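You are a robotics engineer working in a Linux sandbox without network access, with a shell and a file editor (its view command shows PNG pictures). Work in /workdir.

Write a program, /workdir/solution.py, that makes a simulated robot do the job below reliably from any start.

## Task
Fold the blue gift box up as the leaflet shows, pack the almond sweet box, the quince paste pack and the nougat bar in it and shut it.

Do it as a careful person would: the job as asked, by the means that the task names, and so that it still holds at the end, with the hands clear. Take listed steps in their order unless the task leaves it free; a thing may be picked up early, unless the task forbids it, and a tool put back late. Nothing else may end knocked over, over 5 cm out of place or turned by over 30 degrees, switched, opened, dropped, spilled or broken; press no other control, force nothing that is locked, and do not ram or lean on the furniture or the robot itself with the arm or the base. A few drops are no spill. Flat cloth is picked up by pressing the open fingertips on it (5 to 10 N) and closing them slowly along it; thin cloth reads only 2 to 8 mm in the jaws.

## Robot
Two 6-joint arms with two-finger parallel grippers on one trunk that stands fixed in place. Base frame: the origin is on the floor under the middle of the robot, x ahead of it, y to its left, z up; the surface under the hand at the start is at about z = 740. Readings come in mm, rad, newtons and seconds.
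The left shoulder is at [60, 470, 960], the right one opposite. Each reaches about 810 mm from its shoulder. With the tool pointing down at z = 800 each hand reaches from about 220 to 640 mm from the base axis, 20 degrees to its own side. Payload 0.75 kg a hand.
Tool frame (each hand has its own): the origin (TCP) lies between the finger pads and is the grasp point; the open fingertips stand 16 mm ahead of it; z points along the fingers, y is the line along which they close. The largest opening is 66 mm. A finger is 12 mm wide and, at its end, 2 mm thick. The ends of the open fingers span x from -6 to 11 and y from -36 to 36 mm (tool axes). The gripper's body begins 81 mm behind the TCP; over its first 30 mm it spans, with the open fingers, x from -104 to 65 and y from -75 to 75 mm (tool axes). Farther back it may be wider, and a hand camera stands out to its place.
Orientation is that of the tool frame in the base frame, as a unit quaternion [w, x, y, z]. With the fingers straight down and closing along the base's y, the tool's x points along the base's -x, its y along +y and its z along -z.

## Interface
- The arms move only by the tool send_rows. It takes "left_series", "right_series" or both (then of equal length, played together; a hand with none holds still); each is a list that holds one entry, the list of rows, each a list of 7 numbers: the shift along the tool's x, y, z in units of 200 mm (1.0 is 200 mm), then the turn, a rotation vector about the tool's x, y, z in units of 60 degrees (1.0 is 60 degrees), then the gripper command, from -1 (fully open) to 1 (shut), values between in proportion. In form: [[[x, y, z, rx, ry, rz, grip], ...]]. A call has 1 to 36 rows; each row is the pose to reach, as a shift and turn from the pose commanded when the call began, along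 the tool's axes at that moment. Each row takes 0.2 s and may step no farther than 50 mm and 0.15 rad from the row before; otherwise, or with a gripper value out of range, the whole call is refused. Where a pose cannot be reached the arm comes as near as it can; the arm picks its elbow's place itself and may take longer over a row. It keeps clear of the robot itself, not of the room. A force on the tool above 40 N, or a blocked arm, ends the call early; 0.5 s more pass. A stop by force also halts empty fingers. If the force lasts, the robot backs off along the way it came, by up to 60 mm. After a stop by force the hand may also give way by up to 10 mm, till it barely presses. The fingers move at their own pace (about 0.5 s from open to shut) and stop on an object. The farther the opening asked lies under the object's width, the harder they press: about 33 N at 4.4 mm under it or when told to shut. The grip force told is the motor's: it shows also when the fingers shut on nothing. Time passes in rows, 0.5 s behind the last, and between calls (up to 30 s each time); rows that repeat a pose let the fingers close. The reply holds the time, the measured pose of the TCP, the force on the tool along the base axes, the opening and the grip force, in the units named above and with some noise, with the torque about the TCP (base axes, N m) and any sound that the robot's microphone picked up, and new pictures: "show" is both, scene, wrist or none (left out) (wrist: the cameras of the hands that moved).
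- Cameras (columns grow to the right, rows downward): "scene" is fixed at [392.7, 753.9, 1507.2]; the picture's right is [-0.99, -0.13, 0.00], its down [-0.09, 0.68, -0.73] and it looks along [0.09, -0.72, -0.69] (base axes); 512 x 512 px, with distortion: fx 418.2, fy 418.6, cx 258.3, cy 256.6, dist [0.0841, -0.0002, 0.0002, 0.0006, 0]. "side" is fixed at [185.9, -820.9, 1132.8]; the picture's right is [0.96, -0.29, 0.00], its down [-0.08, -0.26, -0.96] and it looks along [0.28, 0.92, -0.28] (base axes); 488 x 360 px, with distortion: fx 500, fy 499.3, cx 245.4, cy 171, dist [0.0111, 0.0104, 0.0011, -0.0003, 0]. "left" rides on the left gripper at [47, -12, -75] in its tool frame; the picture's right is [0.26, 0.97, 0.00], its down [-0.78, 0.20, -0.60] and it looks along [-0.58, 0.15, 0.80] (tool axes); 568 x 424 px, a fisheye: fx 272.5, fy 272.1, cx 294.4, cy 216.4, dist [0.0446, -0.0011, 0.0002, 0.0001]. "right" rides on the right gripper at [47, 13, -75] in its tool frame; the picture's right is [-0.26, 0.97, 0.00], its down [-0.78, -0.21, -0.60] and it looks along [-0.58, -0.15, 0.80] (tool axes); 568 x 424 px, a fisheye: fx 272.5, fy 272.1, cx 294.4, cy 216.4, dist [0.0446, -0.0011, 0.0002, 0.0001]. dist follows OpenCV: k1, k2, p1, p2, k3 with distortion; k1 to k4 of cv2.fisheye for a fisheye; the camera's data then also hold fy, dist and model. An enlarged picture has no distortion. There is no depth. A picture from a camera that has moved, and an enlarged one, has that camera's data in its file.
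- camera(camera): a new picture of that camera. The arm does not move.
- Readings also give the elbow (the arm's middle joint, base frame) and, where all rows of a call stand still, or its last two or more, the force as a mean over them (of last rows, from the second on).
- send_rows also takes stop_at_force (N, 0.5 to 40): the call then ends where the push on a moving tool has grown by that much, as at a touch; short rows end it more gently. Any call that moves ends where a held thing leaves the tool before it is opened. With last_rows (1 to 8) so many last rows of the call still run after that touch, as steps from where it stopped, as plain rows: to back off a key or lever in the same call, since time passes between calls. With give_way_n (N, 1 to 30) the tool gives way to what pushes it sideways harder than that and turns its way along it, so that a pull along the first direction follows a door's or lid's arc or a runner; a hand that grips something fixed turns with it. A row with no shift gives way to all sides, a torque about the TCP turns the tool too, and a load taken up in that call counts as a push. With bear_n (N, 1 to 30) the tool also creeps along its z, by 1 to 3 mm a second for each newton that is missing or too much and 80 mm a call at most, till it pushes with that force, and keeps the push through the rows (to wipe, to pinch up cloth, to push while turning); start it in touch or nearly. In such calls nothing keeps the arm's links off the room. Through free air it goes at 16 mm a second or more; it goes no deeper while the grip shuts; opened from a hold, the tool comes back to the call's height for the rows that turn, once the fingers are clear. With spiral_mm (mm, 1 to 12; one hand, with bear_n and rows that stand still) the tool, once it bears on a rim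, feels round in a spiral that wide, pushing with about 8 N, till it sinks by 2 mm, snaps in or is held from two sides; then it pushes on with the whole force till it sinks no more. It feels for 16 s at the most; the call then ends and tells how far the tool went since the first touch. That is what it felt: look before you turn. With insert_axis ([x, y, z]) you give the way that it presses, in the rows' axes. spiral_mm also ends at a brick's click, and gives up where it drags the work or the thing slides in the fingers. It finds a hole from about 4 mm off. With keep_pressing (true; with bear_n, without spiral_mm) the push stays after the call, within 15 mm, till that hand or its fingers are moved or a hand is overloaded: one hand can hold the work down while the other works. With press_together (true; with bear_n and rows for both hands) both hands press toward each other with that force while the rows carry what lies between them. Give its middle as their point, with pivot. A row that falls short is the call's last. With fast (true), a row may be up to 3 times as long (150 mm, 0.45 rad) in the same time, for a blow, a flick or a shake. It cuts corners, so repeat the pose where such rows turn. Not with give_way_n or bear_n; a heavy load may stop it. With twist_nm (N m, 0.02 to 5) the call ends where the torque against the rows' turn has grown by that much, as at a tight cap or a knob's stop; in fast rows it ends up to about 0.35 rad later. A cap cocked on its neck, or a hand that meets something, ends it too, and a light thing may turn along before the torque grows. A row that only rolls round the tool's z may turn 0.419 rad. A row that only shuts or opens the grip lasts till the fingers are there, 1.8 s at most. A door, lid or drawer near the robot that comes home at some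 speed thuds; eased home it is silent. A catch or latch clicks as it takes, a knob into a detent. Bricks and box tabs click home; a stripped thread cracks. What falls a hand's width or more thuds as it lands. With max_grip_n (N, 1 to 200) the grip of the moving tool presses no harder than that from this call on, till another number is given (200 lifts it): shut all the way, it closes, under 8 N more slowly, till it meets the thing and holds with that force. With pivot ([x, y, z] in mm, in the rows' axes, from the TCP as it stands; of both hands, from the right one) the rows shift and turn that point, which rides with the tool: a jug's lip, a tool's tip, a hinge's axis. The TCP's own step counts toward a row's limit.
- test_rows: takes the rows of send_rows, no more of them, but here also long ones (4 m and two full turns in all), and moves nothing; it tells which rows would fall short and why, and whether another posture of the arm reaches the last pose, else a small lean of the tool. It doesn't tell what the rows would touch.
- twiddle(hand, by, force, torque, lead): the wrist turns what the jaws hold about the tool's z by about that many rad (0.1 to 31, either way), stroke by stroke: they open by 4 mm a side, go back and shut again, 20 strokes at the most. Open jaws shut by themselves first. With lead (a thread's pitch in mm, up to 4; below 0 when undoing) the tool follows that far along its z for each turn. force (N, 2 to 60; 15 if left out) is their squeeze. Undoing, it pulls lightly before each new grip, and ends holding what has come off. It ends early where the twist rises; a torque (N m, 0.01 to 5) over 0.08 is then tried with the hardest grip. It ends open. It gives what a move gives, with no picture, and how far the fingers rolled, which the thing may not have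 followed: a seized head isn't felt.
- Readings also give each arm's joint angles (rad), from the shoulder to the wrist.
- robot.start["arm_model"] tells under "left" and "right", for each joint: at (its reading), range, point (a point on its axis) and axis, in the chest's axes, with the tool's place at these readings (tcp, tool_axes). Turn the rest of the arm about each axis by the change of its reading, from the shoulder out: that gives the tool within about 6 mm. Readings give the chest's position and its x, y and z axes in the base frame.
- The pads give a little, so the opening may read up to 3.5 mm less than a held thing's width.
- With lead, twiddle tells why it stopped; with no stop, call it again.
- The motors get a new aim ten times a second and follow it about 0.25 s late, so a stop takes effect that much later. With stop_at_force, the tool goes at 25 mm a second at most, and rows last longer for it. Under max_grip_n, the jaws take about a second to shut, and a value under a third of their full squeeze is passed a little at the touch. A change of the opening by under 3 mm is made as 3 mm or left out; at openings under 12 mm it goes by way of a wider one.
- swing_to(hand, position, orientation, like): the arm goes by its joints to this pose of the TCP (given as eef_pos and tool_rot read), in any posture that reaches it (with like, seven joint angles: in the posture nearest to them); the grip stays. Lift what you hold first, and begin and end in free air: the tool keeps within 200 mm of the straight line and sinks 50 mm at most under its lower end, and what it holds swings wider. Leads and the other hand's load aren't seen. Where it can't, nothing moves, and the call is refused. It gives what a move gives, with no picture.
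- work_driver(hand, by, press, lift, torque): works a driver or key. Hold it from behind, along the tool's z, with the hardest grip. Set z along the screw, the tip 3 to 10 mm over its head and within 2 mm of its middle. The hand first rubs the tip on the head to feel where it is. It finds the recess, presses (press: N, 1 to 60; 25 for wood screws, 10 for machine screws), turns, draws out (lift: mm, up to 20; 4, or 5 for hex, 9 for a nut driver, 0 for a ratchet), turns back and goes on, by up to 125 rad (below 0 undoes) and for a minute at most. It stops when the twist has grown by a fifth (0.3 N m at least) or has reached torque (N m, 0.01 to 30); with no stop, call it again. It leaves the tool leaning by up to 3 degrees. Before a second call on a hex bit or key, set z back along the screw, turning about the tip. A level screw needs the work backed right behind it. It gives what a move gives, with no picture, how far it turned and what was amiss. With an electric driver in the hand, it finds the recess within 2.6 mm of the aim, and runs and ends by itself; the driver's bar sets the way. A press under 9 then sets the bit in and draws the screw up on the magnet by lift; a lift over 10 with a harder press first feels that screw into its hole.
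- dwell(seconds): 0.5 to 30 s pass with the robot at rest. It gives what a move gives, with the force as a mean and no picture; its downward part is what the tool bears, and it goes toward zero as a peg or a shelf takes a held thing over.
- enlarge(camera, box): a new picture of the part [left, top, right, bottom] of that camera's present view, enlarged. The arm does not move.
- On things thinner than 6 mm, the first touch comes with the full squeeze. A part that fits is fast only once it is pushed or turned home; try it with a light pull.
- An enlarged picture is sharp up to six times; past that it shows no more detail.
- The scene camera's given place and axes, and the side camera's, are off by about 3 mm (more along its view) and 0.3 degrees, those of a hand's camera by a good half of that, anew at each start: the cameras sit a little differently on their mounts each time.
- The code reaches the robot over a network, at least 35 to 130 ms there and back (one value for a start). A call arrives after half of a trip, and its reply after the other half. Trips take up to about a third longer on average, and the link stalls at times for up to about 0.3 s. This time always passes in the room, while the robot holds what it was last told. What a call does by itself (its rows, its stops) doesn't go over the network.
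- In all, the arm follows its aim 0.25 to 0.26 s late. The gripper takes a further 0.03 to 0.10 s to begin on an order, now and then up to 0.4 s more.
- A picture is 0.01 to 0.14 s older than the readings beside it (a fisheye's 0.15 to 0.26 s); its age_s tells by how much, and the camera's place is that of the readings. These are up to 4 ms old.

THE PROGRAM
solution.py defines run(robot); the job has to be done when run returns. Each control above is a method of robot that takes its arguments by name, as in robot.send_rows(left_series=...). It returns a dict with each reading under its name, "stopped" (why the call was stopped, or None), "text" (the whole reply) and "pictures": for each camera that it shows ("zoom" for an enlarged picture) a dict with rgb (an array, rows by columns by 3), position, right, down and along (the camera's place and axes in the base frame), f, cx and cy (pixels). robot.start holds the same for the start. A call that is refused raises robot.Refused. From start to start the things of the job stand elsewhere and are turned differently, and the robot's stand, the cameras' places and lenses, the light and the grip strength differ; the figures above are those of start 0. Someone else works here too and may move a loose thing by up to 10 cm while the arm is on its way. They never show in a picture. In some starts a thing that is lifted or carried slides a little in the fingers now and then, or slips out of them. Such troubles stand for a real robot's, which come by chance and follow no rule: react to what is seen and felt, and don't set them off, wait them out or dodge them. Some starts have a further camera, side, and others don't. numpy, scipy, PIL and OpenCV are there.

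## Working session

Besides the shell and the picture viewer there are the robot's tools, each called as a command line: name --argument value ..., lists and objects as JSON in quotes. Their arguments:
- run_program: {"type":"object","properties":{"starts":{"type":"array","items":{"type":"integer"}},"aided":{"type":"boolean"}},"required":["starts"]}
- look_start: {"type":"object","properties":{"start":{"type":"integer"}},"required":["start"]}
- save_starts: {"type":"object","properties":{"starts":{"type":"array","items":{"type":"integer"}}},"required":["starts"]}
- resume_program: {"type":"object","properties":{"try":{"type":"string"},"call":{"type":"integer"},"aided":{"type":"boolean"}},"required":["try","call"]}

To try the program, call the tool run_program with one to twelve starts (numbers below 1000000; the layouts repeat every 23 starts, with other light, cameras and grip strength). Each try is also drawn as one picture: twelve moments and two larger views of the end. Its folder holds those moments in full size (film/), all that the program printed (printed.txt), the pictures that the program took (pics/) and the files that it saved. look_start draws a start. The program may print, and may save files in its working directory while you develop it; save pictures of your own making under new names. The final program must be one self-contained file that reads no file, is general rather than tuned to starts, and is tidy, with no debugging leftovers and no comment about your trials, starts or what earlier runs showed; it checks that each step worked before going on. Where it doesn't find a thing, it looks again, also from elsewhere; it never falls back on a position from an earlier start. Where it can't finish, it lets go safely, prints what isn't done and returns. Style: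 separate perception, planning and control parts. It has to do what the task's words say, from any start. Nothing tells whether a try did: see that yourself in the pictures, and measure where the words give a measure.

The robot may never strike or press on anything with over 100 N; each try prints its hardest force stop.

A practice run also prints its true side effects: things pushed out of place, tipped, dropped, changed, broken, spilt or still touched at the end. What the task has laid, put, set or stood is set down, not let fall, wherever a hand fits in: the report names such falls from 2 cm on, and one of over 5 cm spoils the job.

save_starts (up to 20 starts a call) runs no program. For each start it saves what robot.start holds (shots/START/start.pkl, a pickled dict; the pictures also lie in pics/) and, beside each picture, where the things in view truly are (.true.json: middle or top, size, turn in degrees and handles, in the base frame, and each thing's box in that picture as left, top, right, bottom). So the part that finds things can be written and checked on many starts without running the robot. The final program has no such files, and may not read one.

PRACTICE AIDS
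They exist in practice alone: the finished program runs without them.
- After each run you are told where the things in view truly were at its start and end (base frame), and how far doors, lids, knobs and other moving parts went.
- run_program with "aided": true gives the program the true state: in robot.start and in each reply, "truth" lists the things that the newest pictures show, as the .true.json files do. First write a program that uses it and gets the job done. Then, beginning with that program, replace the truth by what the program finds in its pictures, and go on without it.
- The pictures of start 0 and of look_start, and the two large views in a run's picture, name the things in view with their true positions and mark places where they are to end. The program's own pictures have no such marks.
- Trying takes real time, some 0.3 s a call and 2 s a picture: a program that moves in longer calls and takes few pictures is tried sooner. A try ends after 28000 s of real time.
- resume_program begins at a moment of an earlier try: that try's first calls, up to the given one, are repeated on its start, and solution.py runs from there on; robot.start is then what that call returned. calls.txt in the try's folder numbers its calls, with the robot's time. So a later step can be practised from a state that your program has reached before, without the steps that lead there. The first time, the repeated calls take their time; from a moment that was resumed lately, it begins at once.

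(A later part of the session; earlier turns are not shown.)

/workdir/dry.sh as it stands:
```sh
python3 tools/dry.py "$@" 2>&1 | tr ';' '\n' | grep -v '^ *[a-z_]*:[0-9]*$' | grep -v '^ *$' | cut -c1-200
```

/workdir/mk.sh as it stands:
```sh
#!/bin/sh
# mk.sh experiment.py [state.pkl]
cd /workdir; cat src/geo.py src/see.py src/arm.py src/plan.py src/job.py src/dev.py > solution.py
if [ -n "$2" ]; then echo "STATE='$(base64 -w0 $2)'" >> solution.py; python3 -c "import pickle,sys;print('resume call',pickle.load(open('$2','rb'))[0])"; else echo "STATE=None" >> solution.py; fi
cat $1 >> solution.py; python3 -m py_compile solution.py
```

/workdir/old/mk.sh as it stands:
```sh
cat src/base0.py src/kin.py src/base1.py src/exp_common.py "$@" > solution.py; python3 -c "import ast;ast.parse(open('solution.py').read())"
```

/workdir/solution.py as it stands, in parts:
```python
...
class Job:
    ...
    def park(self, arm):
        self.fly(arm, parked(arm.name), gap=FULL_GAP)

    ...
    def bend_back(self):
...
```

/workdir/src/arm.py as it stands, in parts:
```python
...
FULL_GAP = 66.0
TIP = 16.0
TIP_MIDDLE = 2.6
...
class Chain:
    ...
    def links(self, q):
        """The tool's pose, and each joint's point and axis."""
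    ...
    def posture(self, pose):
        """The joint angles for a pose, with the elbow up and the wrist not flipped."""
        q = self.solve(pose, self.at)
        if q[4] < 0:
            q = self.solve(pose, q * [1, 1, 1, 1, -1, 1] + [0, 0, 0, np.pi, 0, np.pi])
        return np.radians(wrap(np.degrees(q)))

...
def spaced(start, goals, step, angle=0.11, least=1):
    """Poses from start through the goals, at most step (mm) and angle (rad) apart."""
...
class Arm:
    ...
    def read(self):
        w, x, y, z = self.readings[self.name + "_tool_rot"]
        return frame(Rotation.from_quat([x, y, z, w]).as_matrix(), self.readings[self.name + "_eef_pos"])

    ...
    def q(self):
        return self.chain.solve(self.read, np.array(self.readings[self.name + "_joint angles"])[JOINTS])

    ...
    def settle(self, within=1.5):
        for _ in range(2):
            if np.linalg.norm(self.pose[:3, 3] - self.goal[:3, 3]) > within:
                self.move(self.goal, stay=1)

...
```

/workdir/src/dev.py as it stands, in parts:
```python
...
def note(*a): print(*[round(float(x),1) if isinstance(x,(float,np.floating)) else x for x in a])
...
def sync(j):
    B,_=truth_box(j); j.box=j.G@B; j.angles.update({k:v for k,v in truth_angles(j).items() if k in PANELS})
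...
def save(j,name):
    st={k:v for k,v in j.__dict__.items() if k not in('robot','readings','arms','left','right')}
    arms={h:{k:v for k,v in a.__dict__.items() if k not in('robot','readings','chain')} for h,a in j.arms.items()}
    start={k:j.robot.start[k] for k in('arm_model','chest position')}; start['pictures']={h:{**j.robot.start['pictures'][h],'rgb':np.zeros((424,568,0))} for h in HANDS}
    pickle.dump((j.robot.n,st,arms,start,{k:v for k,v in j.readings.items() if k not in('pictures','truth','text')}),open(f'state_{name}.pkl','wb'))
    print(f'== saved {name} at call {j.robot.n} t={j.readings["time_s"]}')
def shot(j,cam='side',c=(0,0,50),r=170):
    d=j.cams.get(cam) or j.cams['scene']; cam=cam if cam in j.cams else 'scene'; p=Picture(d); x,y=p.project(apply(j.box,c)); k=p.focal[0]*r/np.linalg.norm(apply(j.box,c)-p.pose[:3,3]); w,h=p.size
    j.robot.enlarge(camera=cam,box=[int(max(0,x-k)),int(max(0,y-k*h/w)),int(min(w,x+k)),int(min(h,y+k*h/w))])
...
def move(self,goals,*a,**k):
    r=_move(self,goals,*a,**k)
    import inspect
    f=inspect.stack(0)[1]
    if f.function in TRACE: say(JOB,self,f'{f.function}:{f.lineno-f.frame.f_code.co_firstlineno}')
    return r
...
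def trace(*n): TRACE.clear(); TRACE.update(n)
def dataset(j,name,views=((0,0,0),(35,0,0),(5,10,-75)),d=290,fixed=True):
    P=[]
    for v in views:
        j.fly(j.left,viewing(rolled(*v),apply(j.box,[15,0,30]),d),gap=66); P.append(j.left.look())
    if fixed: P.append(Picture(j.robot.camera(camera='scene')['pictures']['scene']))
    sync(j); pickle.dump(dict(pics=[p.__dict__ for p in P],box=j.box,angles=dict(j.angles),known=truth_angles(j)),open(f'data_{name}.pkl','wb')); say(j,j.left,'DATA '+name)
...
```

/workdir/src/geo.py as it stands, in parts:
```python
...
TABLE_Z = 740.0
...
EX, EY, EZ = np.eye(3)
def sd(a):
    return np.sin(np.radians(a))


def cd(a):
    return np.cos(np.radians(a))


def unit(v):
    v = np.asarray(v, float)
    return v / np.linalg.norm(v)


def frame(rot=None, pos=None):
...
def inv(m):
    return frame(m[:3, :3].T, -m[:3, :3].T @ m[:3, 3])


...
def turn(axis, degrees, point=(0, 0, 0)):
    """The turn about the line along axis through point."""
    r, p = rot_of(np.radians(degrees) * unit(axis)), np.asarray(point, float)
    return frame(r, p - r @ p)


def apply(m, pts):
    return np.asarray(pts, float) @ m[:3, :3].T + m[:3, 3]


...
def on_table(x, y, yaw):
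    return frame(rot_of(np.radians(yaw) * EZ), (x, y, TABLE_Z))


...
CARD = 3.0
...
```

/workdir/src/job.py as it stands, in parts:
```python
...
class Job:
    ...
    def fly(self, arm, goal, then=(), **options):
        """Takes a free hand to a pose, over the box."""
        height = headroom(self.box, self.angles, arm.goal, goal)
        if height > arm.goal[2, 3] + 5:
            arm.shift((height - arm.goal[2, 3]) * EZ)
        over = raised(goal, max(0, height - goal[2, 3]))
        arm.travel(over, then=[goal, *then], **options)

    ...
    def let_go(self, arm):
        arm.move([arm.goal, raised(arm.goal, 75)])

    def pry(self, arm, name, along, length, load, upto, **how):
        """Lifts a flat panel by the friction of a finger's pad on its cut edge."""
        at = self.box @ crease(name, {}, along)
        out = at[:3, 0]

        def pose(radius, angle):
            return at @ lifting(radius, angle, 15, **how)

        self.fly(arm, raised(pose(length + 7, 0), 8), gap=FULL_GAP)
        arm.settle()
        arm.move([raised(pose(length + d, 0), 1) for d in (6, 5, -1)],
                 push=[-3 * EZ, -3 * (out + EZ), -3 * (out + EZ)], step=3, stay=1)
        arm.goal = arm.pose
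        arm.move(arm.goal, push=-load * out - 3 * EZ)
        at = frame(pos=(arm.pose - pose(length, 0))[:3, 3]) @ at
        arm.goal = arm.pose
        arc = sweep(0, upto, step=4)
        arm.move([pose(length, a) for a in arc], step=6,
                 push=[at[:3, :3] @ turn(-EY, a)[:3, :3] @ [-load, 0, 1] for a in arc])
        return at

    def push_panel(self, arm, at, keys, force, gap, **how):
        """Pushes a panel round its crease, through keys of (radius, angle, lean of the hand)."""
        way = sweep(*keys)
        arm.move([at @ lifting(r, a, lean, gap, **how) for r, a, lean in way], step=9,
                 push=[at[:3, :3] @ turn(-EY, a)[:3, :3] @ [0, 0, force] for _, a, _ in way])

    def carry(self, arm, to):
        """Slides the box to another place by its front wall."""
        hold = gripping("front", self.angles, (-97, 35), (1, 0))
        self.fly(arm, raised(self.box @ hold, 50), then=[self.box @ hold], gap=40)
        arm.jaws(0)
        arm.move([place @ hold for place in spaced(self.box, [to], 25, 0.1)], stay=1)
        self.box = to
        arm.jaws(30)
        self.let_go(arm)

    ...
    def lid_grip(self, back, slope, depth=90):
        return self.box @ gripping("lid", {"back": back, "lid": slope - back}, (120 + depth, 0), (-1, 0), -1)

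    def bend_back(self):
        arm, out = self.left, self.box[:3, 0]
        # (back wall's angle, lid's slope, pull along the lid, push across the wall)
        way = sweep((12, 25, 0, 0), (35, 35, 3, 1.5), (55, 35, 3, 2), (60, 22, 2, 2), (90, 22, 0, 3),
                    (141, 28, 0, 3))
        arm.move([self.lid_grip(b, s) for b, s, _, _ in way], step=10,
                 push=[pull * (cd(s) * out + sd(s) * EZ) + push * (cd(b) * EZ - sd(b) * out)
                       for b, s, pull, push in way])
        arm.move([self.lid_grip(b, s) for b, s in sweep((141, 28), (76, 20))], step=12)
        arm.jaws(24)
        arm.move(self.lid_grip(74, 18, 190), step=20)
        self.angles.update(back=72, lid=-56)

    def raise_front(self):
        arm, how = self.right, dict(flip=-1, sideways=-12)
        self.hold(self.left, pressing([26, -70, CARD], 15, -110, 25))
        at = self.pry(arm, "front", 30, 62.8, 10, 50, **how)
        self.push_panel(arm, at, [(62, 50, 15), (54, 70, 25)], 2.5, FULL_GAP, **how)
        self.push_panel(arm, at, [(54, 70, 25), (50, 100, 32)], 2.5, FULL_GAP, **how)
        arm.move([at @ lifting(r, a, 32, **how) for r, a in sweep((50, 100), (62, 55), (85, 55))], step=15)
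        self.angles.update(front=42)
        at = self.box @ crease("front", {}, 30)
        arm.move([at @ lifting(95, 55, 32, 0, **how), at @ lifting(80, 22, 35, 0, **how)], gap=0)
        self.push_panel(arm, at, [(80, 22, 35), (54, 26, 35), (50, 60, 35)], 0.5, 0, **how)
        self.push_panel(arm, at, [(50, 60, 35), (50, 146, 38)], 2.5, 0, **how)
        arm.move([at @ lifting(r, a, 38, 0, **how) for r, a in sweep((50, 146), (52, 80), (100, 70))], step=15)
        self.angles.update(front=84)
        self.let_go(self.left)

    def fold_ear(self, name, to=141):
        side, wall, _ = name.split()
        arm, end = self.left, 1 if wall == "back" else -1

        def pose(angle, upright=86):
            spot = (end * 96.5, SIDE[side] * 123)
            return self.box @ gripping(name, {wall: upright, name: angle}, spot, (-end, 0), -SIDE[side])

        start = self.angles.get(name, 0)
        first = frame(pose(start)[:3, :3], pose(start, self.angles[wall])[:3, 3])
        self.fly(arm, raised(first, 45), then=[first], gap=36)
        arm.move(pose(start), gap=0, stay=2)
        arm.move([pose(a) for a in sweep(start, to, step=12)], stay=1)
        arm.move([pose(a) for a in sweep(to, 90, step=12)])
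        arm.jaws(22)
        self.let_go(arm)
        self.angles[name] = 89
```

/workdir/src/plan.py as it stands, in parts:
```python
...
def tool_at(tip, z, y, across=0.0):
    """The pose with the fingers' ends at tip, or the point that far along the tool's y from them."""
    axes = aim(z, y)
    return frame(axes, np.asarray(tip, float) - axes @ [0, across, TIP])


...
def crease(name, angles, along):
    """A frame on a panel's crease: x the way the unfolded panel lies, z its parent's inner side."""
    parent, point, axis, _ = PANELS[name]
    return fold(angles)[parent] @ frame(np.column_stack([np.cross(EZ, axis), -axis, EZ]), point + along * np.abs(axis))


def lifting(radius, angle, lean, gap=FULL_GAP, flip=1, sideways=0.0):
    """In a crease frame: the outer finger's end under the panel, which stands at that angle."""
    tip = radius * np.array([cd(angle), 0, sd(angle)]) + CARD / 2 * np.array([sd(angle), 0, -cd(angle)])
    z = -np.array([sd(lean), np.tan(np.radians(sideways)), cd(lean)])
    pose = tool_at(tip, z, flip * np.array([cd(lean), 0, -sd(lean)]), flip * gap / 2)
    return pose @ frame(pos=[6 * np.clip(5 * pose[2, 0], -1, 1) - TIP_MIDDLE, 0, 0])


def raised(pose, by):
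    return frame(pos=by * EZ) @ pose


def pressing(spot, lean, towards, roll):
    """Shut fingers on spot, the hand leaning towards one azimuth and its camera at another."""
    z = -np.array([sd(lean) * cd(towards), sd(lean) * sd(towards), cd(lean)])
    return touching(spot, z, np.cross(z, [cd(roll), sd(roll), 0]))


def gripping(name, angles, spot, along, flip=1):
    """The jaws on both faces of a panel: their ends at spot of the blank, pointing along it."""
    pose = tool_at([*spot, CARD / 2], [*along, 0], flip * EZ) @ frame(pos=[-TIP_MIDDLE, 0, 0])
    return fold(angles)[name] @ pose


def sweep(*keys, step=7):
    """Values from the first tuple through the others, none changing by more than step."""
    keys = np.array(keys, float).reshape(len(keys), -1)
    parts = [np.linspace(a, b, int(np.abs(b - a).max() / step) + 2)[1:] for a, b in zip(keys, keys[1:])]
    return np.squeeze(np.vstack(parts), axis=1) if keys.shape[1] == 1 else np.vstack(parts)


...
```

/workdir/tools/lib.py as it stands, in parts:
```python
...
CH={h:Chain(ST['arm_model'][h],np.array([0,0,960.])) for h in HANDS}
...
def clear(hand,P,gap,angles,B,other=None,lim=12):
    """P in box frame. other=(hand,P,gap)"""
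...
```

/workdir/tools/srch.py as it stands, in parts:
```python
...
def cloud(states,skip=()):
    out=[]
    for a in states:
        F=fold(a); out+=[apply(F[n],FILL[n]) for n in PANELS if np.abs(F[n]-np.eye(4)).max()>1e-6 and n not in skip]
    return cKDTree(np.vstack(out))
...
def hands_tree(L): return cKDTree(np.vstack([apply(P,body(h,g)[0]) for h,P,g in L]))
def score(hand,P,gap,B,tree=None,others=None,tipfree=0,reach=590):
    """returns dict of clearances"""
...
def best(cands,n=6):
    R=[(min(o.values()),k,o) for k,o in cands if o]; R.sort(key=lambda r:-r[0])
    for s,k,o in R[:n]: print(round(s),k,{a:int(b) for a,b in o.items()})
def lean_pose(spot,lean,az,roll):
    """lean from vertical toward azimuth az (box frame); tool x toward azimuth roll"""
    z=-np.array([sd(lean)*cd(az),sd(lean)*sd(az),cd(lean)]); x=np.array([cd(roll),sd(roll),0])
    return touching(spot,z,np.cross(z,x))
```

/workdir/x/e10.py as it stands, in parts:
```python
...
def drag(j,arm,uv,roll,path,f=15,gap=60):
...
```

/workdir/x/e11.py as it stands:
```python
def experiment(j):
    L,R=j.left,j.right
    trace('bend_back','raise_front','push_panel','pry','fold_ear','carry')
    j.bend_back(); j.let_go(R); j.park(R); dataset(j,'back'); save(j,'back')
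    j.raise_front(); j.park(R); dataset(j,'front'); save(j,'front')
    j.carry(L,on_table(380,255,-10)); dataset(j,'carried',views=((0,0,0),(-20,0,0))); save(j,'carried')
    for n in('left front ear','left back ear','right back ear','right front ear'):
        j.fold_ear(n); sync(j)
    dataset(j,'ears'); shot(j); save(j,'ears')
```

View /workdir/runs/031_start0/film.png

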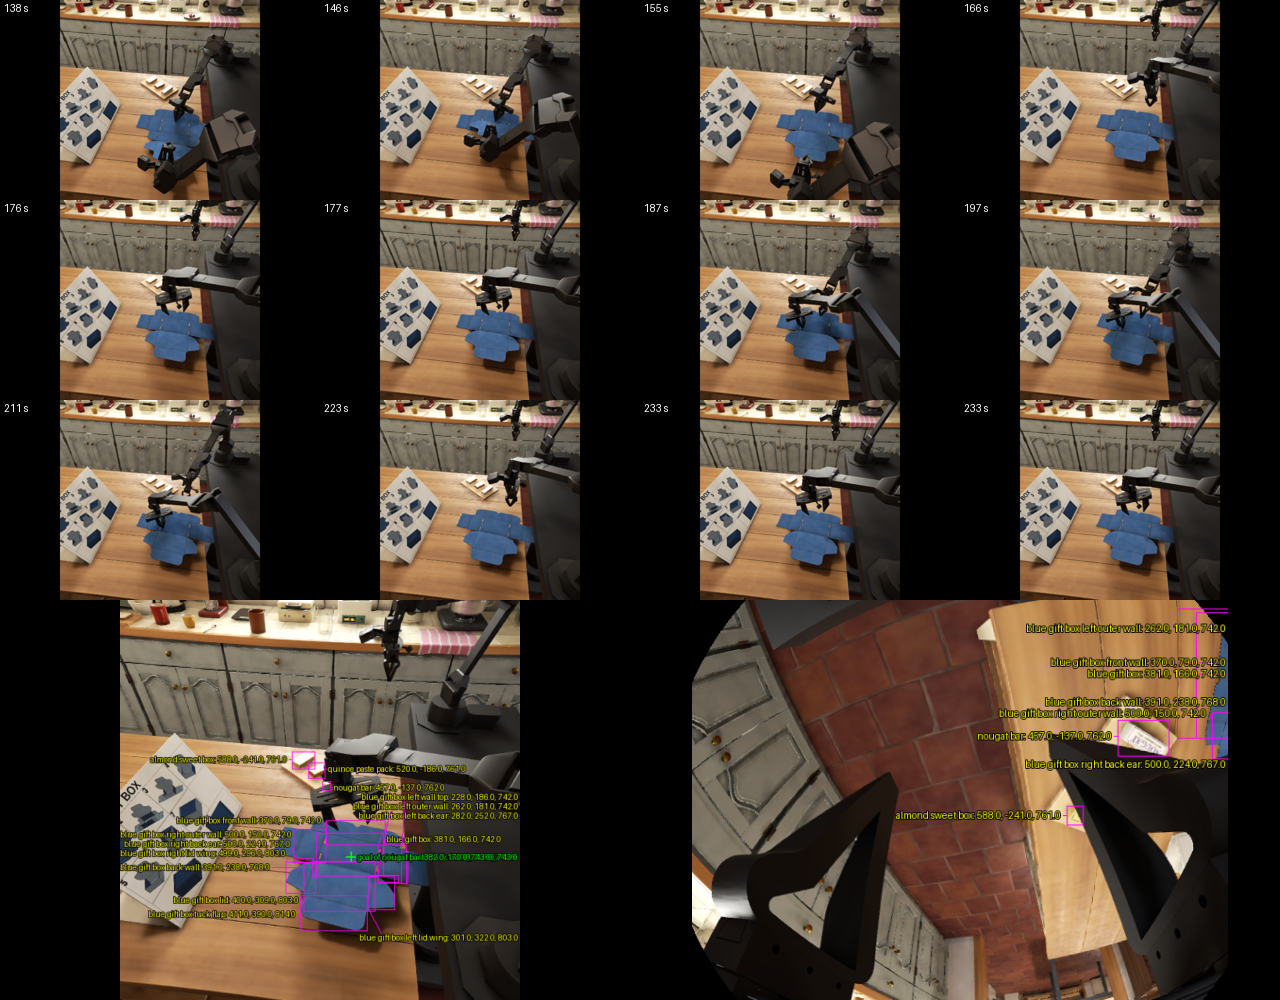

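```bash
cd /workdir; ls runs/031_start0 runs/031_start0/pics | head -60 | tr '\n' ' '; sed -n '88,104p' runs/031_start0/calls.txt | cut -c1-200; grep -h -E "in |load|10 |25 |50 " runs/023_start0/printed.txt | head -30
```

```text
runs/031_start0: calls.txt data_back.pkl data_front.pkl film film.png pics printed.txt solution.py state_back.pkl state_front.pkl  runs/031_start0/pics: 113_left.json 113_left.png 116_left.json 116_left.png 120_left.json 120_left.png 121_scene.json 121_scene.png 145_left.json 145_left.png 148_left.json 148_left.png 151_left.json 151_left.png 152_scene.json 152_scene.png 88 176.8 s dwell
89 176.8 s camera
90 177.0 s camera
91 179.8 s send_rows
92 182.0 s send_rows
93 186.7 s send_rows
94 187.8 s send_rows
95 190.0 s send_rows
96 191.0 s send_rows
97 194.2 s send_rows
98 195.9 s send_rows
99 197.5 s send_rows
100 200.3 s send_rows
101 201.7 s send_rows
102 204.1 s send_rows
103 207.4 s send_rows
104 211.4 s send_rows
#61 under l [188.8 138.    1. ] F [-10  10  11] g40 dB [ 1  3 -1]  LW=7
#63 50 l [191.  108.6  34.3] F [ 0  2 -3] g40 dB [ 2  4 -2]  LW=51
#75 15/0 l [175.8  92.6  52.1] F [10 -2 -5] g2 dB [0 0 0]  back=13 LW=58 lid=3
#76 35/-5 l [154.9  93.3  85.8] F [10 -4 -7] g2 dB [0 1 1]  back=32 LW=58
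#78 70/-40 l [127.2 101.5 104.6] F [10 -1 -9] g2 dB [-4  3  3]  back=48 LW=58 lid=-10
```

```bash
cd /workdir; python3 - <<'E'
s=open('src/job.py').read()
a=s.index("    def pry("); b=s.index("    def push_panel")
s=s[:a]+'''    def pry(self, arm, name, along, length, load, upto, lean=20, **how):
        """Lifts a flat panel by the friction of a fingertip on its cut edge."""
        at = self.box @ crease(name, {}, along)
        out = at[:3, 0]

        def pose(radius, angle):
            return at @ lifting(radius, angle, lean, **how)

        self.fly(arm, raised(pose(length + 7, 0), 8), gap=FULL_GAP)
        arm.settle()
        arm.move([pose(length + 6, 0)] * 2, push=[-3 * EZ, -9 * EZ], step=3)
        at = raised(at, arm.pose[2, 3] - pose(length, 0)[2, 3])
        arm.move([pose(length + d, 0) for d in (5, -1)], push=-5 * (out + EZ), step=3, stay=1)
        note("   table", at[2, 3] - TABLE_Z - 1.5, "rise", arm.pose[2, 3] - pose(length, 0)[2, 3])
        arm.goal = arm.pose
        arm.move(arm.goal, push=-load * out - 3 * EZ)
        at = frame(pos=(arm.pose - pose(length, 0))[:3, 3]) @ at
        arm.goal = arm.pose
        for arc in sweep(0, 12, step=4), sweep(12, upto, step=4):
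          arm.move([pose(length, a) for a in arc], step=6,
                 push=[at[:3, :3] @ turn(-EY, a)[:3, :3] @ [-load, 0, 1] for a in arc])
        return at

'''+s[b:]
s=s.replace('''(141, 28, 0, 3))''','''(135, 28, 0, 3), (157, 38, 0, 4))''').replace("sweep((141, 28), (76, 20))","sweep((157, 38), (84, 28))").replace("self.lid_grip(74, 18, 190)","self.lid_grip(80, 24, 190)").replace("back=72, lid=-56","back=80, lid=-55")
s=s.replace("dict(flip=-1, sideways=-12)","dict(flip=-1)").replace("pressing([26, -70, CARD], 15, -110, 25)","pressing([26, -45, CARD], 18, -110, 25)").replace('"front", 30, 62.8, 10, 50','"front", 30, 62.8, 7, 50').replace("[(62, 50, 15), (54, 70, 25)]","[(62, 50, 20), (54, 70, 27)]").replace("(54, 70, 25), (50, 100, 32)","(54, 70, 27), (50, 100, 34)").replace("lifting(r, a, 32, **how)","lifting(r, a, 34, **how)")
s=s.replace("(50, 146, 38)","(50, 150, 38)").replace("sweep((50, 146),","sweep((50, 150),")
open('src/job.py','w').write(s)
s=open('x/e11.py').read()
s=s.replace("    j.carry(L,","    if j.angles['front']<50: return\n    j.carry(L,")
open('x/e11.py','w').write(s)
E
sh mk.sh x/e11.py runs/029_start0/state_grip.pkl; BOARD=-15 sh dry.sh
```

```text
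resume call 73
 DATA back
 == saved back at call 91 t=31.299999999999937
   DRY ['fly:6', 'pry:8'] right hous/other hous 20
   DRY ['settle:3', 'pry:9'] right hous/other hous 25
   DRY ['settle:3', 'pry:9'] right f-/board 7 | right hous/other hous 21
   DRY ['pry:10', 'raise_front:3'] right f+/other rail 25 | right hous/other hous 13
    DRY ['pry:12', 'raise_front:3'] right hous/other hous 12
    table 0.1 rise -0.1
   DRY ['pry:15', 'raise_front:3'] right hous/other hous 12
    DRY ['pry:19', 'raise_front:3'] right f+/other rail 17 | right hous/other hous 10
    DRY ['pry:19', 'raise_front:3'] right f+/other rail 16 | right hous/other hous 13
    DRY ['push_panel:3', 'raise_front:4'] right f+/other rail 16
    DRY ['push_panel:3', 'raise_front:5'] right f+/other rail 10 | right hous/other hous 16
    DRY ['raise_front:6', 'experiment:4'] right f+/other rail 12
    DRY ['raise_front:9', 'experiment:4'] right f-/board 8
    DRY ['push_panel:3', 'raise_front:11'] right hous/other hous 2 | right f+/other rail 16 | right rail/other rail 20
    DRY ['raise_front:12', 'experiment:4'] right f+/other rail 14 | right f-/other rail 25 | right hous/other hous 4
 DATA front
 == saved front at call 121 t=83.6000000000005
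   DRY ['carry:5', 'experiment:6'] left cam/box 8
 DATA carried
 == saved carried at call 133 t=101.70000000000071
    DRY ['fly:6', 'fold_ear:10'] left rail/box 10
 DATA ears
 == saved ears at call 170 t=176.39999999999884
time 176.39999999999884
```

```bash
cd /workdir; sed -i 's/dict(flip=-1)/dict(flip=1)/; s/pressing(\[26, -45, CARD\], 18, -110, 25)/pressing([26, -50, CARD], 20, -105, 15)/' src/job.py; sh mk.sh x/e11.py runs/029_start0/state_grip.pkl; BOARD=-20 sh dry.sh
```

```text
resume call 73
 DATA back
 == saved back at call 91 t=31.299999999999937
    table 1.6 rise 1.3
    DRY ['push_panel:3', 'raise_front:5'] right f-/other rail 23
    DRY ['raise_front:6', 'experiment:4'] right f-/other rail 24
    DRY ['raise_front:12', 'experiment:4'] right f-/other rail 24
 DATA front
 == saved front at call 123 t=91.4000000000006
   DRY ['carry:5', 'experiment:6'] left cam/box 8
 DATA carried
 == saved carried at call 135 t=109.50000000000081
    DRY ['fly:6', 'fold_ear:10'] left rail/box 10
 DATA ears
 == saved ears at call 172 t=184.19999999999845
time 184.19999999999845
```

resume_program --try "029_start0" --call 73 --aided true

```text
start 0: the program ran to its end; ended at 245 s after 50 calls; force stops 0; side effects: none; picture: runs/032_start0/film.png
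truly, at the start (base frame, mm): blue gift box middle [377.0, 130.0, 741.0], turned -90.0 degrees; almond sweet box middle [588.0, -241.0, 761.0], turned -126.0 degrees; blue gift box inside top [381.0, 130.0, 743.0], turned -90.0 degrees; quince paste pack middle [520.0, -186.0, 761.0], turned -135.0 degrees; nougat bar middle [457.0, -137.0, 762.0], turned -125.0 degrees; blue gift box front wall middle [289.0, 129.0, 741.0], turned to 0.0 degrees (shut 90.0, open 0.0); blue gift box left front ear middle [289.0, 239.0, 741.0], turned to -0.0 degrees (shut 90.0, open 0.0); blue gift box left outer wall middle [376.0, 250.0, 741.0], turned to -0.0 degrees (shut 90.0, open 0.0); blue gift box right front ear middle [291.0, 19.0, 741.0], turned to -0.0 degrees (shut 90.0, open 0.0); blue gift box back wall middle [465.0, 131.0, 741.0], turned to -0.0 degrees (shut 90.0, open 0.0); blue gift box right outer wall middle [378.0, 10.0, 741.0], turned to -0.0 degrees (shut 90.0, open 0.0); blue gift box left wall top middle [375.0, 285.0, 741.0], turned to 0.0 degrees (shut 90.0, open 0.0); blue gift box left back ear middle [462.0, 241.0, 741.0], turned to 0.0 degrees (shut 90.0, open 0.0); blue gift box right wall top middle [378.0, -25.0, 741.0], turned to 0.0 degrees (shut 90.0, open 0.0); blue gift box right back ear middle [464.0, 21.0, 741.0], turned to 0.0 degrees (shut 90.0, open 0.0); blue gift box left inner wall middle [375.0, 319.0, 741.0], turned to 0.0 degrees (shut 90.0, open 0.0)
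truly, at the end (base frame, mm): blue gift box middle [382.0, 159.0, 741.0], turned -4.0 degrees; almond sweet box middle [588.0, -241.0, 761.0], turned -126.0 degrees; blue gift box inside top [382.0, 163.0, 743.0], turned -4.0 degrees; quince paste pack middle [520.0, -186.0, 761.0], turned -135.0 degrees; nougat bar middle [457.0, -137.0, 762.0], turned -125.0 degrees; blue gift box lid middle [392.0, 293.0, 812.0], turned to -52.7 degrees (shut 90.0, open 0.0); blue gift box tuck flap middle [398.0, 373.0, 832.0], turned to -0.4 degrees (shut 90.0, open 0.0); blue gift box left lid wing middle [292.0, 301.0, 813.0], turned to 0.3 degrees (shut 90.0, open 0.0); blue gift box right lid wing middle [492.0, 286.0, 813.0], turned to 0.4 degrees (shut 90.0, open 0.0); blue gift box back wall middle [387.0, 228.0, 771.0], turned to 66.6 degrees (shut 90.0, open 0.0); blue gift box left back ear middle [278.0, 239.0, 767.0], turned to -10.6 degrees (shut 90.0, open 0.0); blue gift box right back ear middle [496.0, 223.0, 767.0], turned to -10.7 degrees (shut 90.0, open 0.0); blue gift box left outer wall middle [262.0, 168.0, 742.0], turned to 0.0 degrees (shut 90.0, open 0.0); blue gift box right outer wall middle [501.0, 150.0, 742.0], turned to 0.1 degrees (shut 90.0, open 0.0); blue gift box front wall middle [375.0, 71.0, 742.0], turned to 0.0 degrees (shut 90.0, open 0.0); blue gift box left wall top middle [227.0, 170.0, 742.0], turned to -0.0 degrees (shut 90.0, open 0.0)
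truly, parts that move: blue gift box front wall turns from 90 (shut) to 0 (open) degrees: 0 at the start, 0 to 8.7 on the way, 0 at the end; blue gift box left front ear turns from 90 (shut) to 0 (open) degrees: -0 at the start, -0 to 0.2 on the way, 0.2 at the end; blue gift box left outer wall turns from 90 (shut) to 0 (open) degrees: -0 at the start, -0 to 0.1 on the way, 0 at the end; blue gift box right front ear turns from 90 (shut) to 0 (open) degrees: -0 at the start, -0 to 0.1 on the way, 0.1 at the end; blue gift box back wall turns from 90 (shut) to 0 (open) degrees: -0 at the start, -0 to 148.3 on the way, 66.6 at the end; blue gift box right outer wall turns from 90 (shut) to 0 (open) degrees: -0 at the start, -0 to 0.1 on the way, 0.1 at the end; blue gift box left wall top turns from 90 (shut) to 0 (open) degrees: 0 at the start, 0 to 0 on the way, -0 at the end; blue gift box left back ear turns from 90 (shut) to 0 (open) degrees: 0 at the start, -28.1 to 0 on the way, -10.6 at the end
#75 bend_back:5 l [80.8 -5.2 85.9] F [15 11 14] g2 dB [ 0 -1  0]  back=148 LBE=-28 lid=-115
#76 bend_back:8 l [144.   -4.3 108.3] F [-2  2  2] g2 dB [ 0 -1  0]  back=86 LBE=-11 lid=-58
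#78 bend_back:10 l [239.4  -2.2 141.2] F [-2  4  2] g24 dB [ 0 -1  0]  back=68 LBE=-11 lid=-52 RBE=-11
#91 DATA back l [ 83.3   4.  206.7] F [ 3  3 -1] g66 dB [0 0 0]  back=67 LBE=-11 lid=-53 RBE=-11
== saved back at call 91 t=177.6
#98 pry:10 r [-94.9  32.3  12.8] F [-10   4  20] g66 dB [0 0 0]  back=67 lid=-53 RBE=-11
#99 pry:12 r [-91.   30.9  12.9] F [-21   6  14] g66 dB [0 0 0]  back=67 lid=-53 RBE=-11
   table 1.6 rise 0.1
#100 pry:15 r [-88.9  30.6  13.1] F [-12   3   5] g66 dB [0 0 0]  back=67 lid=-53 RBE=-11
#101 pry:19 r [-88.   31.5  22.4] F [-3 -1 -5] g66 dB [0 0 0]  back=67 front=9 lid=-53 RBE=-11
#102 pry:19 r [-65.4  38.2  54.1] F [-11   4   1] g66 dB [1 0 0]  back=67 lid=-53 RBE=-11
#103 push_panel:3 r [-42.5  31.7  76.5] F [ 9 -4 -2] g66 dB [1 0 0]  back=67 lid=-53 RBE=-11
#104 push_panel:3 r [-19.2  30.1  73.7] F [-7  4  2] g66 dB [1 0 0]  back=67 lid=-53 RBE=-11
#105 raise_front:6 r [-79.   29.5  91.3] F [ 9 -3 -3] g66 dB [1 0 0]  back=67 lid=-53 RBE=-11
#106 raise_front:9 r [-132.    30.5   32.1] F [2 0 2] g0 dB [1 0 0]  back=67 LBE=-11 lid=-53 RBE=-11
#107 push_panel:3 r [-82.7  33.9  43.6] F [-7  4  2] g0 dB [1 0 0]  back=67 lid=-53 RBE=-11
#108 push_panel:3 r [-15.6  36.2  19.5] F [-11   5   3] g0 dB [1 0 0]  back=67 LBE=-11 RBE=-11
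#109 raise_front:12 r [-90.9  34.6  93.7] F [ 8 -4 -3] g0 dB [1 0 0]  back=67 lid=-53 RBE=-11
#123 DATA front l [ 80.9   4.2 207.3] F [ 2  4 -2] g66 dB [0 0 0]  back=67 LBE=-11 lid=-53 RBE=-11
== saved front at call 123 t=244.5
```

```bash
cd /workdir
python3 - <<'E'
s=open('src/job.py').read()
a=s.index("    def pry("); b=s.index("    def carry")
s=s[:a]+'''    def drag(self, arm, spot, roll, places, force=15):
        """Slides the flat blank through the given places with the open fingertips."""
        hold = tool_at([*spot, CARD], -EZ, [-sd(roll), cd(roll), 0]) @ frame(pos=[-TIP_MIDDLE, 0, 0])
        self.fly(arm, raised(self.box @ hold, 8), gap=60)
        arm.move([self.box @ hold] * 2, push=[-2 * EZ, -force * EZ], step=3)
        way = [place @ hold for place in spaced(self.box, places, 20, 0.12)]
        steps = np.diff([pose[:3, 3] for pose in [arm.goal] + way], axis=0)
        arm.move(way, push=[force * (0.55 * unit(step) - EZ) for step in steps], step=20)
        self.box = places[-1]
        self.let_go(arm)

    def pry(self, arm, name, along, length, flip=1, upto=55):
        """Lifts a flat panel's edge: one fingertip stands on the crease, the other presses on the
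        cut edge, and the hand tilts."""
        at = self.box @ crease(name, {}, along)
        wide = min(FULL_GAP, length + 5)
        foot = np.array([length + 4.5 - wide, 0, CARD / 2])

        def pose(angle, gap):
            stand = tool_at(foot, -EZ, flip * EX, -flip * gap / 2) @ frame(pos=[-TIP_MIDDLE, 0, 0])
            return at @ turn(-EY, angle, foot) @ stand

        self.fly(arm, raised(pose(-2.3, wide), 8), gap=wide)
        arm.settle()
        arm.move([pose(-2.3, wide)] * 2, push=[-3 * EZ, -16 * EZ], step=3)
        e = inv(at) @ arm.pose
        note("   tips", apply(e, [0, -flip * wide / 2, TIP]), apply(e, [0, flip * wide / 2, TIP]))
        arm.move(pose(-2.3, wide - 4.5), gap=0, push=-16 * EZ, stay=6, max_grip_n=9)
        gap = arm.gap
        arm.move([pose(a, gap) for a in sweep(-2.3, 15, step=4)], push=-18 * EZ)
        arm.move([pose(a, gap) for a in sweep(15, upto, step=6)], push=-20 * EZ)
        arm.move([pose(a, gap) for a in sweep(upto, 22, step=6)], push=-14 * EZ)
        arm.move([pose(22, FULL_GAP)] * 2, gap=FULL_GAP, push=[-8 * EZ, -3 * EZ], max_grip_n=200)
        self.let_go(arm)
        self.angles[name] = 16

    def push_panel(self, arm, at, keys, force, **how):
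        """Pushes a panel round its crease, through keys of (radius, angle, lean, gap)."""
        way = sweep(*keys)
        arm.move([at @ lifting(*key, **how) for key in way], step=9, gap=way[:, 3],
                 push=[at[:3, :3] @ turn(-EY, a)[:3, :3] @ [0, 0, force] for a in way[:, 1]])

'''+s[b:]
a=s.index("    def bend_back")
s=s[:a]+'''    def reaching(self, arm, spot):
        """A pose to press on spot, leaning towards the shoulder as much as reach asks for."""
        to = apply(inv(self.box), arm.chain.points[1]) - spot
        towards = np.degrees(np.arctan2(to[1], to[0]))
        for lean in range(0, 50, 2):
            pose = pressing(spot, lean, towards, towards)
            if np.linalg.norm(to + 216 * pose[:3, 2]) < 560:
                break
        return pose

    def take_lid(self):
        arm, gap = self.left, 56

        def under(back, slope, tuck, depth):
            angles = {"back": back, "lid": slope - back, "tuck": tuck}
            return self.box @ gripping("tuck", angles, (286.4 - depth, 0), (-1, 0), -1) @ frame(pos=[0, 1.5 - gap / 2, 0])

        at = self.box @ crease("tuck", {}, 0)
        self.fly(arm, raised(at @ lifting(66, 4, 50, gap), 10), then=[at @ lifting(66, 4, 50, gap)], gap=gap)
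        arm.settle()
        arm.move(at @ lifting(42, 5, 50, gap), step=5)
        arm.move(under(12, 25, 15, 22), step=8)
        arm.move([under(12, 25, 15, 76), under(12, 25, 0, 76)], step=8)
        arm.move([self.lid_grip(12, 25) @ frame(pos=[0, 1.5 - g / 2, 0]) for g in (42, 28, 14, 3)],
                 gap=[42, 28, 14, 0], stay=3)

'''+s[a:]
s=s.replace("(157, 38, 0, 4)","(149, 35, 0, 4)").replace("sweep((157, 38),","sweep((149, 35),").replace("back=80, lid=-55","back=67, lid=-52")
a=s.index("    def raise_front"); b=s.index("    def fold_ear")
s=s[:a]+'''    def raise_front(self):
        arm, at = self.right, self.box @ crease("front", {}, 30)
        self.hold(self.left, pressing([26, -50, CARD], 20, -105, 15))
        self.fly(arm, raised(at @ lifting(70, 4, 42), 10), then=[at @ lifting(70, 4, 42)], gap=FULL_GAP)
        arm.settle()
        self.push_panel(arm, at, [(70, 4, 42, 66), (51, 5, 42, 66)], 0)
        self.push_panel(arm, at, [(51, 5, 42, 66), (48, 45, 42, 66)], 1.5)
        self.push_panel(arm, at, [(48, 45, 42, 66), (48, 100, 42, 40), (48, 148, 42, 40)], 2)
        self.push_panel(arm, at, [(48, 148, 42, 40), (50, 75, 42, 40), (90, 70, 42, 40)], 0)
        self.angles.update(front=84)
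        self.let_go(self.left)

'''+s[b:]
open('src/job.py','w').write(s)
E
cat > x/e12.py <<'E'
def experiment(j):
    L,R=j.left,j.right
    trace('pry')
    j.drag(L,(176,95),-90,[on_table(345,265,0)]); sync(j)
    j.pry(L,'left inner',0,62,flip=-1); sync(j)
    j.pry(L,'right inner',0,62,flip=1); sync(j); shot(j,c=(0,-150,0),r=100); save(j,'flaps')
    trace()
    j.drag(L,(176,95),-90,[on_table(345,265,30),on_table(378,165,92)]); sync(j)
    trace('pry','take_lid','bend_back','push_panel')
    j.pry(L,'front',30,62.8,flip=-1); sync(j)
    j.pry(L,'tuck',0,56.4,flip=1); sync(j); save(j,'pried')
E
sh mk.sh x/e12.py runs/017_start0/state_survey.pkl; BOARD=-20 sh dry.sh; python3 - <<'E'
exec(open('/workdir/tools/lib.py').read())
for n in('left inner','right inner','front','tuck'): print(n,'housing flip=1',-(crease(n,{},0)@tool_at([0,0,0],-EZ,EX))[:3,0])
E
```

```text
resume call 47
Traceback (most recent call last):
  File "solution.py", line 940, in run
    try: experiment(j)
         ~~~~~~~~~~^^^
  File "solution.py", line 947, in experiment
    j.pry(L,'left inner',0,62,flip=-1)
  File "solution.py", line 744, in pry
    self.fly(arm, raised(pose(-2.3, wide), 8), gap=wide)
    ~~~~~~~~^^^^^^^^^^^^^^^^^^^^^^^^^^^^^^^^^^^^^^^^^^^^
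  File "solution.py", line 708, in fly
    arm.travel(over, then=[goal, *then], **options)
    ~~~~~~~~~~^^^^^^^^^^^^^^^^^^^^^^^^^^^^^^^^^^^^^
  File "solution.py", line 560, in travel
    raise Trouble(f"the {self.name} arm does not reach where it has to go")
sol.Trouble: the left arm does not reach where it has to go
time 10.399999999999999
left inner housing flip=1 [ 1. -0. -0.]
right inner housing flip=1 [-1. -0. -0.]
front housing flip=1 [-0.  1. -0.]
tuck housing flip=1 [-0. -1. -0.]
```

```bash
cd /workdir; sed -i "s/'left inner',0,62,flip=-1/'left inner',0,62,flip=1/; s/'right inner',0,62,flip=1/'right inner',0,62,flip=-1/" x/e12.py; cat >> x/e12.py <<'E'
    if min(j.angles.get('front',0),j.angles.get('tuck',0))<6: return
    j.hold(R,j.reaching(R,[-30,0,CARD])); j.take_lid(); save(j,'grip')
    if L.gap<1.5: return
    j.bend_back(); j.let_go(R); j.park(R); sync(j); save(j,'back')
    j.raise_front(); j.park(R); dataset(j,'front'); save(j,'front')
E
sh mk.sh x/e12.py runs/017_start0/state_survey.pkl; sed 's/L.gap<1.5/0/' -i solution.py; BOARD=-20 sh dry.sh; sh mk.sh x/e12.py runs/017_start0/state_survey.pkl
```

```text
resume call 47
    tips [-1.6 -8.3  2.3] [64.3 -8.6 -0.3]
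    DRY ['pry:19', 'experiment:4'] left rail/table -9
    DRY ['pry:20', 'experiment:4'] left rail/table 1
    tips [3.3 6.1 1.1] [69.2  5.6 -1.1]
    DRY ['pry:19', 'experiment:5'] left rail/table -12
    DRY ['pry:20', 'experiment:5'] left rail/table 2
 == saved flaps at call 72 t=46.000000000000064
    tips [2.7 7.8 1.1] [68.6  7.8 -1.1]
    DRY ['pry:19', 'experiment:9'] left rail/table -12
    DRY ['pry:20', 'experiment:9'] left rail/table 2
    tips [-3.5 -7.8  2.3] [57.9 -8.3 -0.2]
    DRY ['pry:19', 'experiment:10'] left rail/table -9
    DRY ['pry:20', 'experiment:10'] left rail/table 2
 == saved pried at call 96 t=93.20000000000056
 == saved grip at call 105 t=115.1000000000008
 == saved back at call 111 t=134.10000000000068
Traceback (most recent call last):
  File "solution.py", line 940, in run
    try: experiment(j)
         ~~~~~~~~~~^^^
  File "solution.py", line 958, in experiment
    j.raise_front()
  File "solution.py", line 840, in raise_front
    self.fly(arm, raised(at @ lifting(70, 4, 42), 10), then=[at @ lifting(70, 4, 42)], gap=FULL_GAP)
    ~~~~~~~~^^^^^^^^^^^^^^^^^^^^^^^^^^^^^^^^^^^^^^^^^^^^^^^^^^^^^^^^^^^^^^^^^^^^^^^^^^^^^^^^^^^^^^^^
  File "solution.py", line 708, in fly
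    arm.travel(over, then=[goal, *then], **options)
    ~~~~~~~~~~^^^^^^^^^^^^^^^^^^^^^^^^^^^^^^^^^^^^^
  File "solution.py", line 560, in travel
    raise Trouble(f"the {self.name} arm does not reach where it has to go")
sol.Trouble: the right arm does not reach where it has to go
time 142.0000000000003
resume call 47
```

```bash
cd /workdir; cat > /tmp/s1.py <<'E'
exec(open('/workdir/tools/lib.py').read())
for y0 in(110,175):
 for yaw in(75,85,95):
  for sw in(0,10):
    B=on_table(378,y0,yaw); o=[]
    for key in((70,4,42,66),(48,45,42,66),(48,100,42,40),(48,148,42,40)):
        W=B@crease('front',{},30)@lifting(*key,flip=1,sideways=sw); q=CH['right'].posture(W); p=CH['right'].links(q)[1]
        o.append('%s r%d'%(np.degrees(q[3:]).round().astype(int),np.linalg.norm(p[4]-p[1])))
    print(y0,yaw,sw,*o)
E
python3 /tmp/s1.py
```

```text
110 75 0 [101  12 155] r416 [  61   12 -162] r448 [  42   15 -142] r479 [  34   17 -133] r512
110 75 10 [ 83  24 170] r429 [  66   25 -170] r460 [  56   27 -158] r490 [  50   28 -151] r522
110 85 0 [ 82  22 163] r429 [  63   22 -175] r458 [  53   24 -162] r486 [  47   24 -155] r515
110 85 10 [ 70  34 172] r450 [  61   36 -174] r477 [  55   37 -166] r504 [  52   38 -160] r533
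110 95 0 [ 69  32 165] r453 [ 59  33 179] r476 [  54   34 -172] r499 [  50   34 -167] r524
110 95 10 [ 61  45 172] r479 [  55   47 -178] r501 [  52   48 -171] r523 [  50   48 -166] r548
175 75 0 [  58   10 -157] r472 [  30   17 -128] r505 [  21   22 -118] r537 [  16   27 -112] r569
175 75 10 [  66   23 -167] r482 [  49   27 -148] r515 [  40   32 -137] r546 [  34   36 -129] r578
175 85 0 [  62   21 -173] r482 [  45   25 -152] r512 [  36   29 -141] r541 [  30   33 -133] r571
175 85 10 [  61   34 -172] r500 [  51   38 -158] r529 [  44   42 -149] r557 [  39   46 -141] r587
175 95 0 [  58   32 -178] r502 [  48   35 -164] r527 [  42   38 -155] r552 [  37   41 -148] r579
175 95 10 [  54   46 -175] r527 [  49   50 -164] r551 [  44   53 -156] r575 [  40   59 -147] r601
```

```bash
cd /workdir; cat > /tmp/s1.py <<'E'
exec(open('/workdir/tools/srch.py').read())
B=on_table(372,170,92)
tree=cloud([{'back':b,'lid':-52,'front':f} for b in(62,72) for f in(110,130,148)])
path=((70,4,42,66),(48,45,42,66),(48,100,42,40),(48,148,42,40))
for v0,vs,azs in((30,(-50,-75),(-60,-90,-120)),(0,(60,78),(60,90,120)),(-25,(50,75),(60,90,120))):
  C=crease('front',{},v0); print(v0,clear('right',C@lifting(*path[-1],flip=-1),40,{},B))
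  oth=hands_tree([('right',C@lifting(*k,flip=-1),k[3]) for k in path])
  best((((u,v,l,az,r),score('left',lean_pose([u,v,3.5],l,az,r),0,B,tree,oth)) for u in(28,) for v in vs for l in(10,22) for az in azs for r in range(0,360,30)),4)
E
time python3 /tmp/s1.py
```

```text
30 q[60 62 50 36 37 34] r572 
14 (28, -75, 10, -120, 60) {'table': 76, 'plat': 212, 'box:f+': 15, 'other': 13, 'jl': 47, 'j5': 111}
14 (28, -75, 10, -90, 180) {'table': 76, 'plat': 217, 'box:f-': 13, 'other': 24, 'jl': 50, 'j5': 105}
13 (28, -50, 10, -90, 180) {'table': 76, 'plat': 194, 'box:f-': 13, 'other': 17, 'jl': 56, 'j5': 99}
13 (28, -75, 10, -120, 180) {'table': 74, 'plat': 213, 'box:f-': 12, 'other': 17, 'jl': 48, 'j5': 110}
0 q[57 67 38 34 43 36] r589 
10 (28, 78, 22, 90, 180) {'table': 57, 'plat': 16, 'box:hous': 10, 'other': 10, 'jl': 26, 'j5': 31}
7 (28, 78, 22, 90, 150) {'table': 59, 'plat': 20, 'box:f-': 12, 'other': 7, 'jl': 11, 'j5': 30}
7 (28, 78, 10, 90, 210) {'table': 76, 'plat': 19, 'box:f+': 6, 'other': 6, 'jl': 13, 'j5': 36}
5 (28, 78, 22, 90, 120) {'table': 65, 'plat': 34, 'box:rail': 5, 'other': 7, 'jl': 73, 'j5': 31}
-25 UNREACH q[55 75 21 31 52 41] r603 
12 (28, 75, 22, 90, 150) {'table': 59, 'plat': 23, 'box:f-': 12, 'other': 22, 'jl': 12, 'j5': 30}
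11 (28, 75, 22, 90, 0) {'table': 57, 'plat': 19, 'box:f+': 10, 'other': 24, 'jl': 90, 'j5': 32}
9 (28, 75, 22, 90, 180) {'table': 57, 'plat': 19, 'box:hous': 9, 'other': 28, 'jl': 25, 'j5': 31}
9 (28, 75, 10, 60, 150) {'table': 76, 'plat': 40, 'box:f-': 11, 'other': 8, 'jl': 93, 'j5': 24}
real	0m7.052s
user	0m7.201s
sys	0m0.040s
```

```bash
cd /workdir; python3 - <<'E'
s=open('src/job.py').read()
s=s.replace("pressing([26, -50, CARD], 20, -105, 15)","pressing([28, -68, CARD], 10, -90, 180)").replace("lifting(70, 4, 42)","lifting(70, 4, 42, flip=-1)")
for f in("66)], 0)","66)], 1.5)","40)], 2)","40)], 0)"): s=s.replace(f,f[:-1]+", flip=-1)")
s=s.replace("upto=55","upto=53")
open('src/job.py','w').write(s)
E
sed -i 's/on_table(378,165,92)/on_table(374,168,96)/' x/e12.py
sh mk.sh x/e12.py runs/017_start0/state_survey.pkl; sed 's/L.gap<1.5/0/' -i solution.py; BOARD=-20 sh dry.sh | grep -v -e tips -e rail/table; sh mk.sh x/e12.py runs/017_start0/state_survey.pkl
```

```text
resume call 47
 == saved flaps at call 72 t=46.000000000000064
 == saved pried at call 96 t=94.20000000000059
 == saved grip at call 105 t=116.50000000000084
 == saved back at call 111 t=135.50000000000063
   DRY ['fly:6', 'raise_front:3'] right f-/board 0 | right rail/board 1
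   DRY ['settle:3', 'raise_front:4'] right f-/board 0 | right rail/board 0
   DRY ['push_panel:3', 'raise_front:5'] right f-/board 7 | right rail/board 6
    DRY ['push_panel:3', 'raise_front:7'] right f+/other rail 17
    DRY ['push_panel:3', 'raise_front:8'] right f+/other rail 18
 DATA front
 == saved front at call 135 t=181.3999999999985
time 181.3999999999985
resume call 47
```

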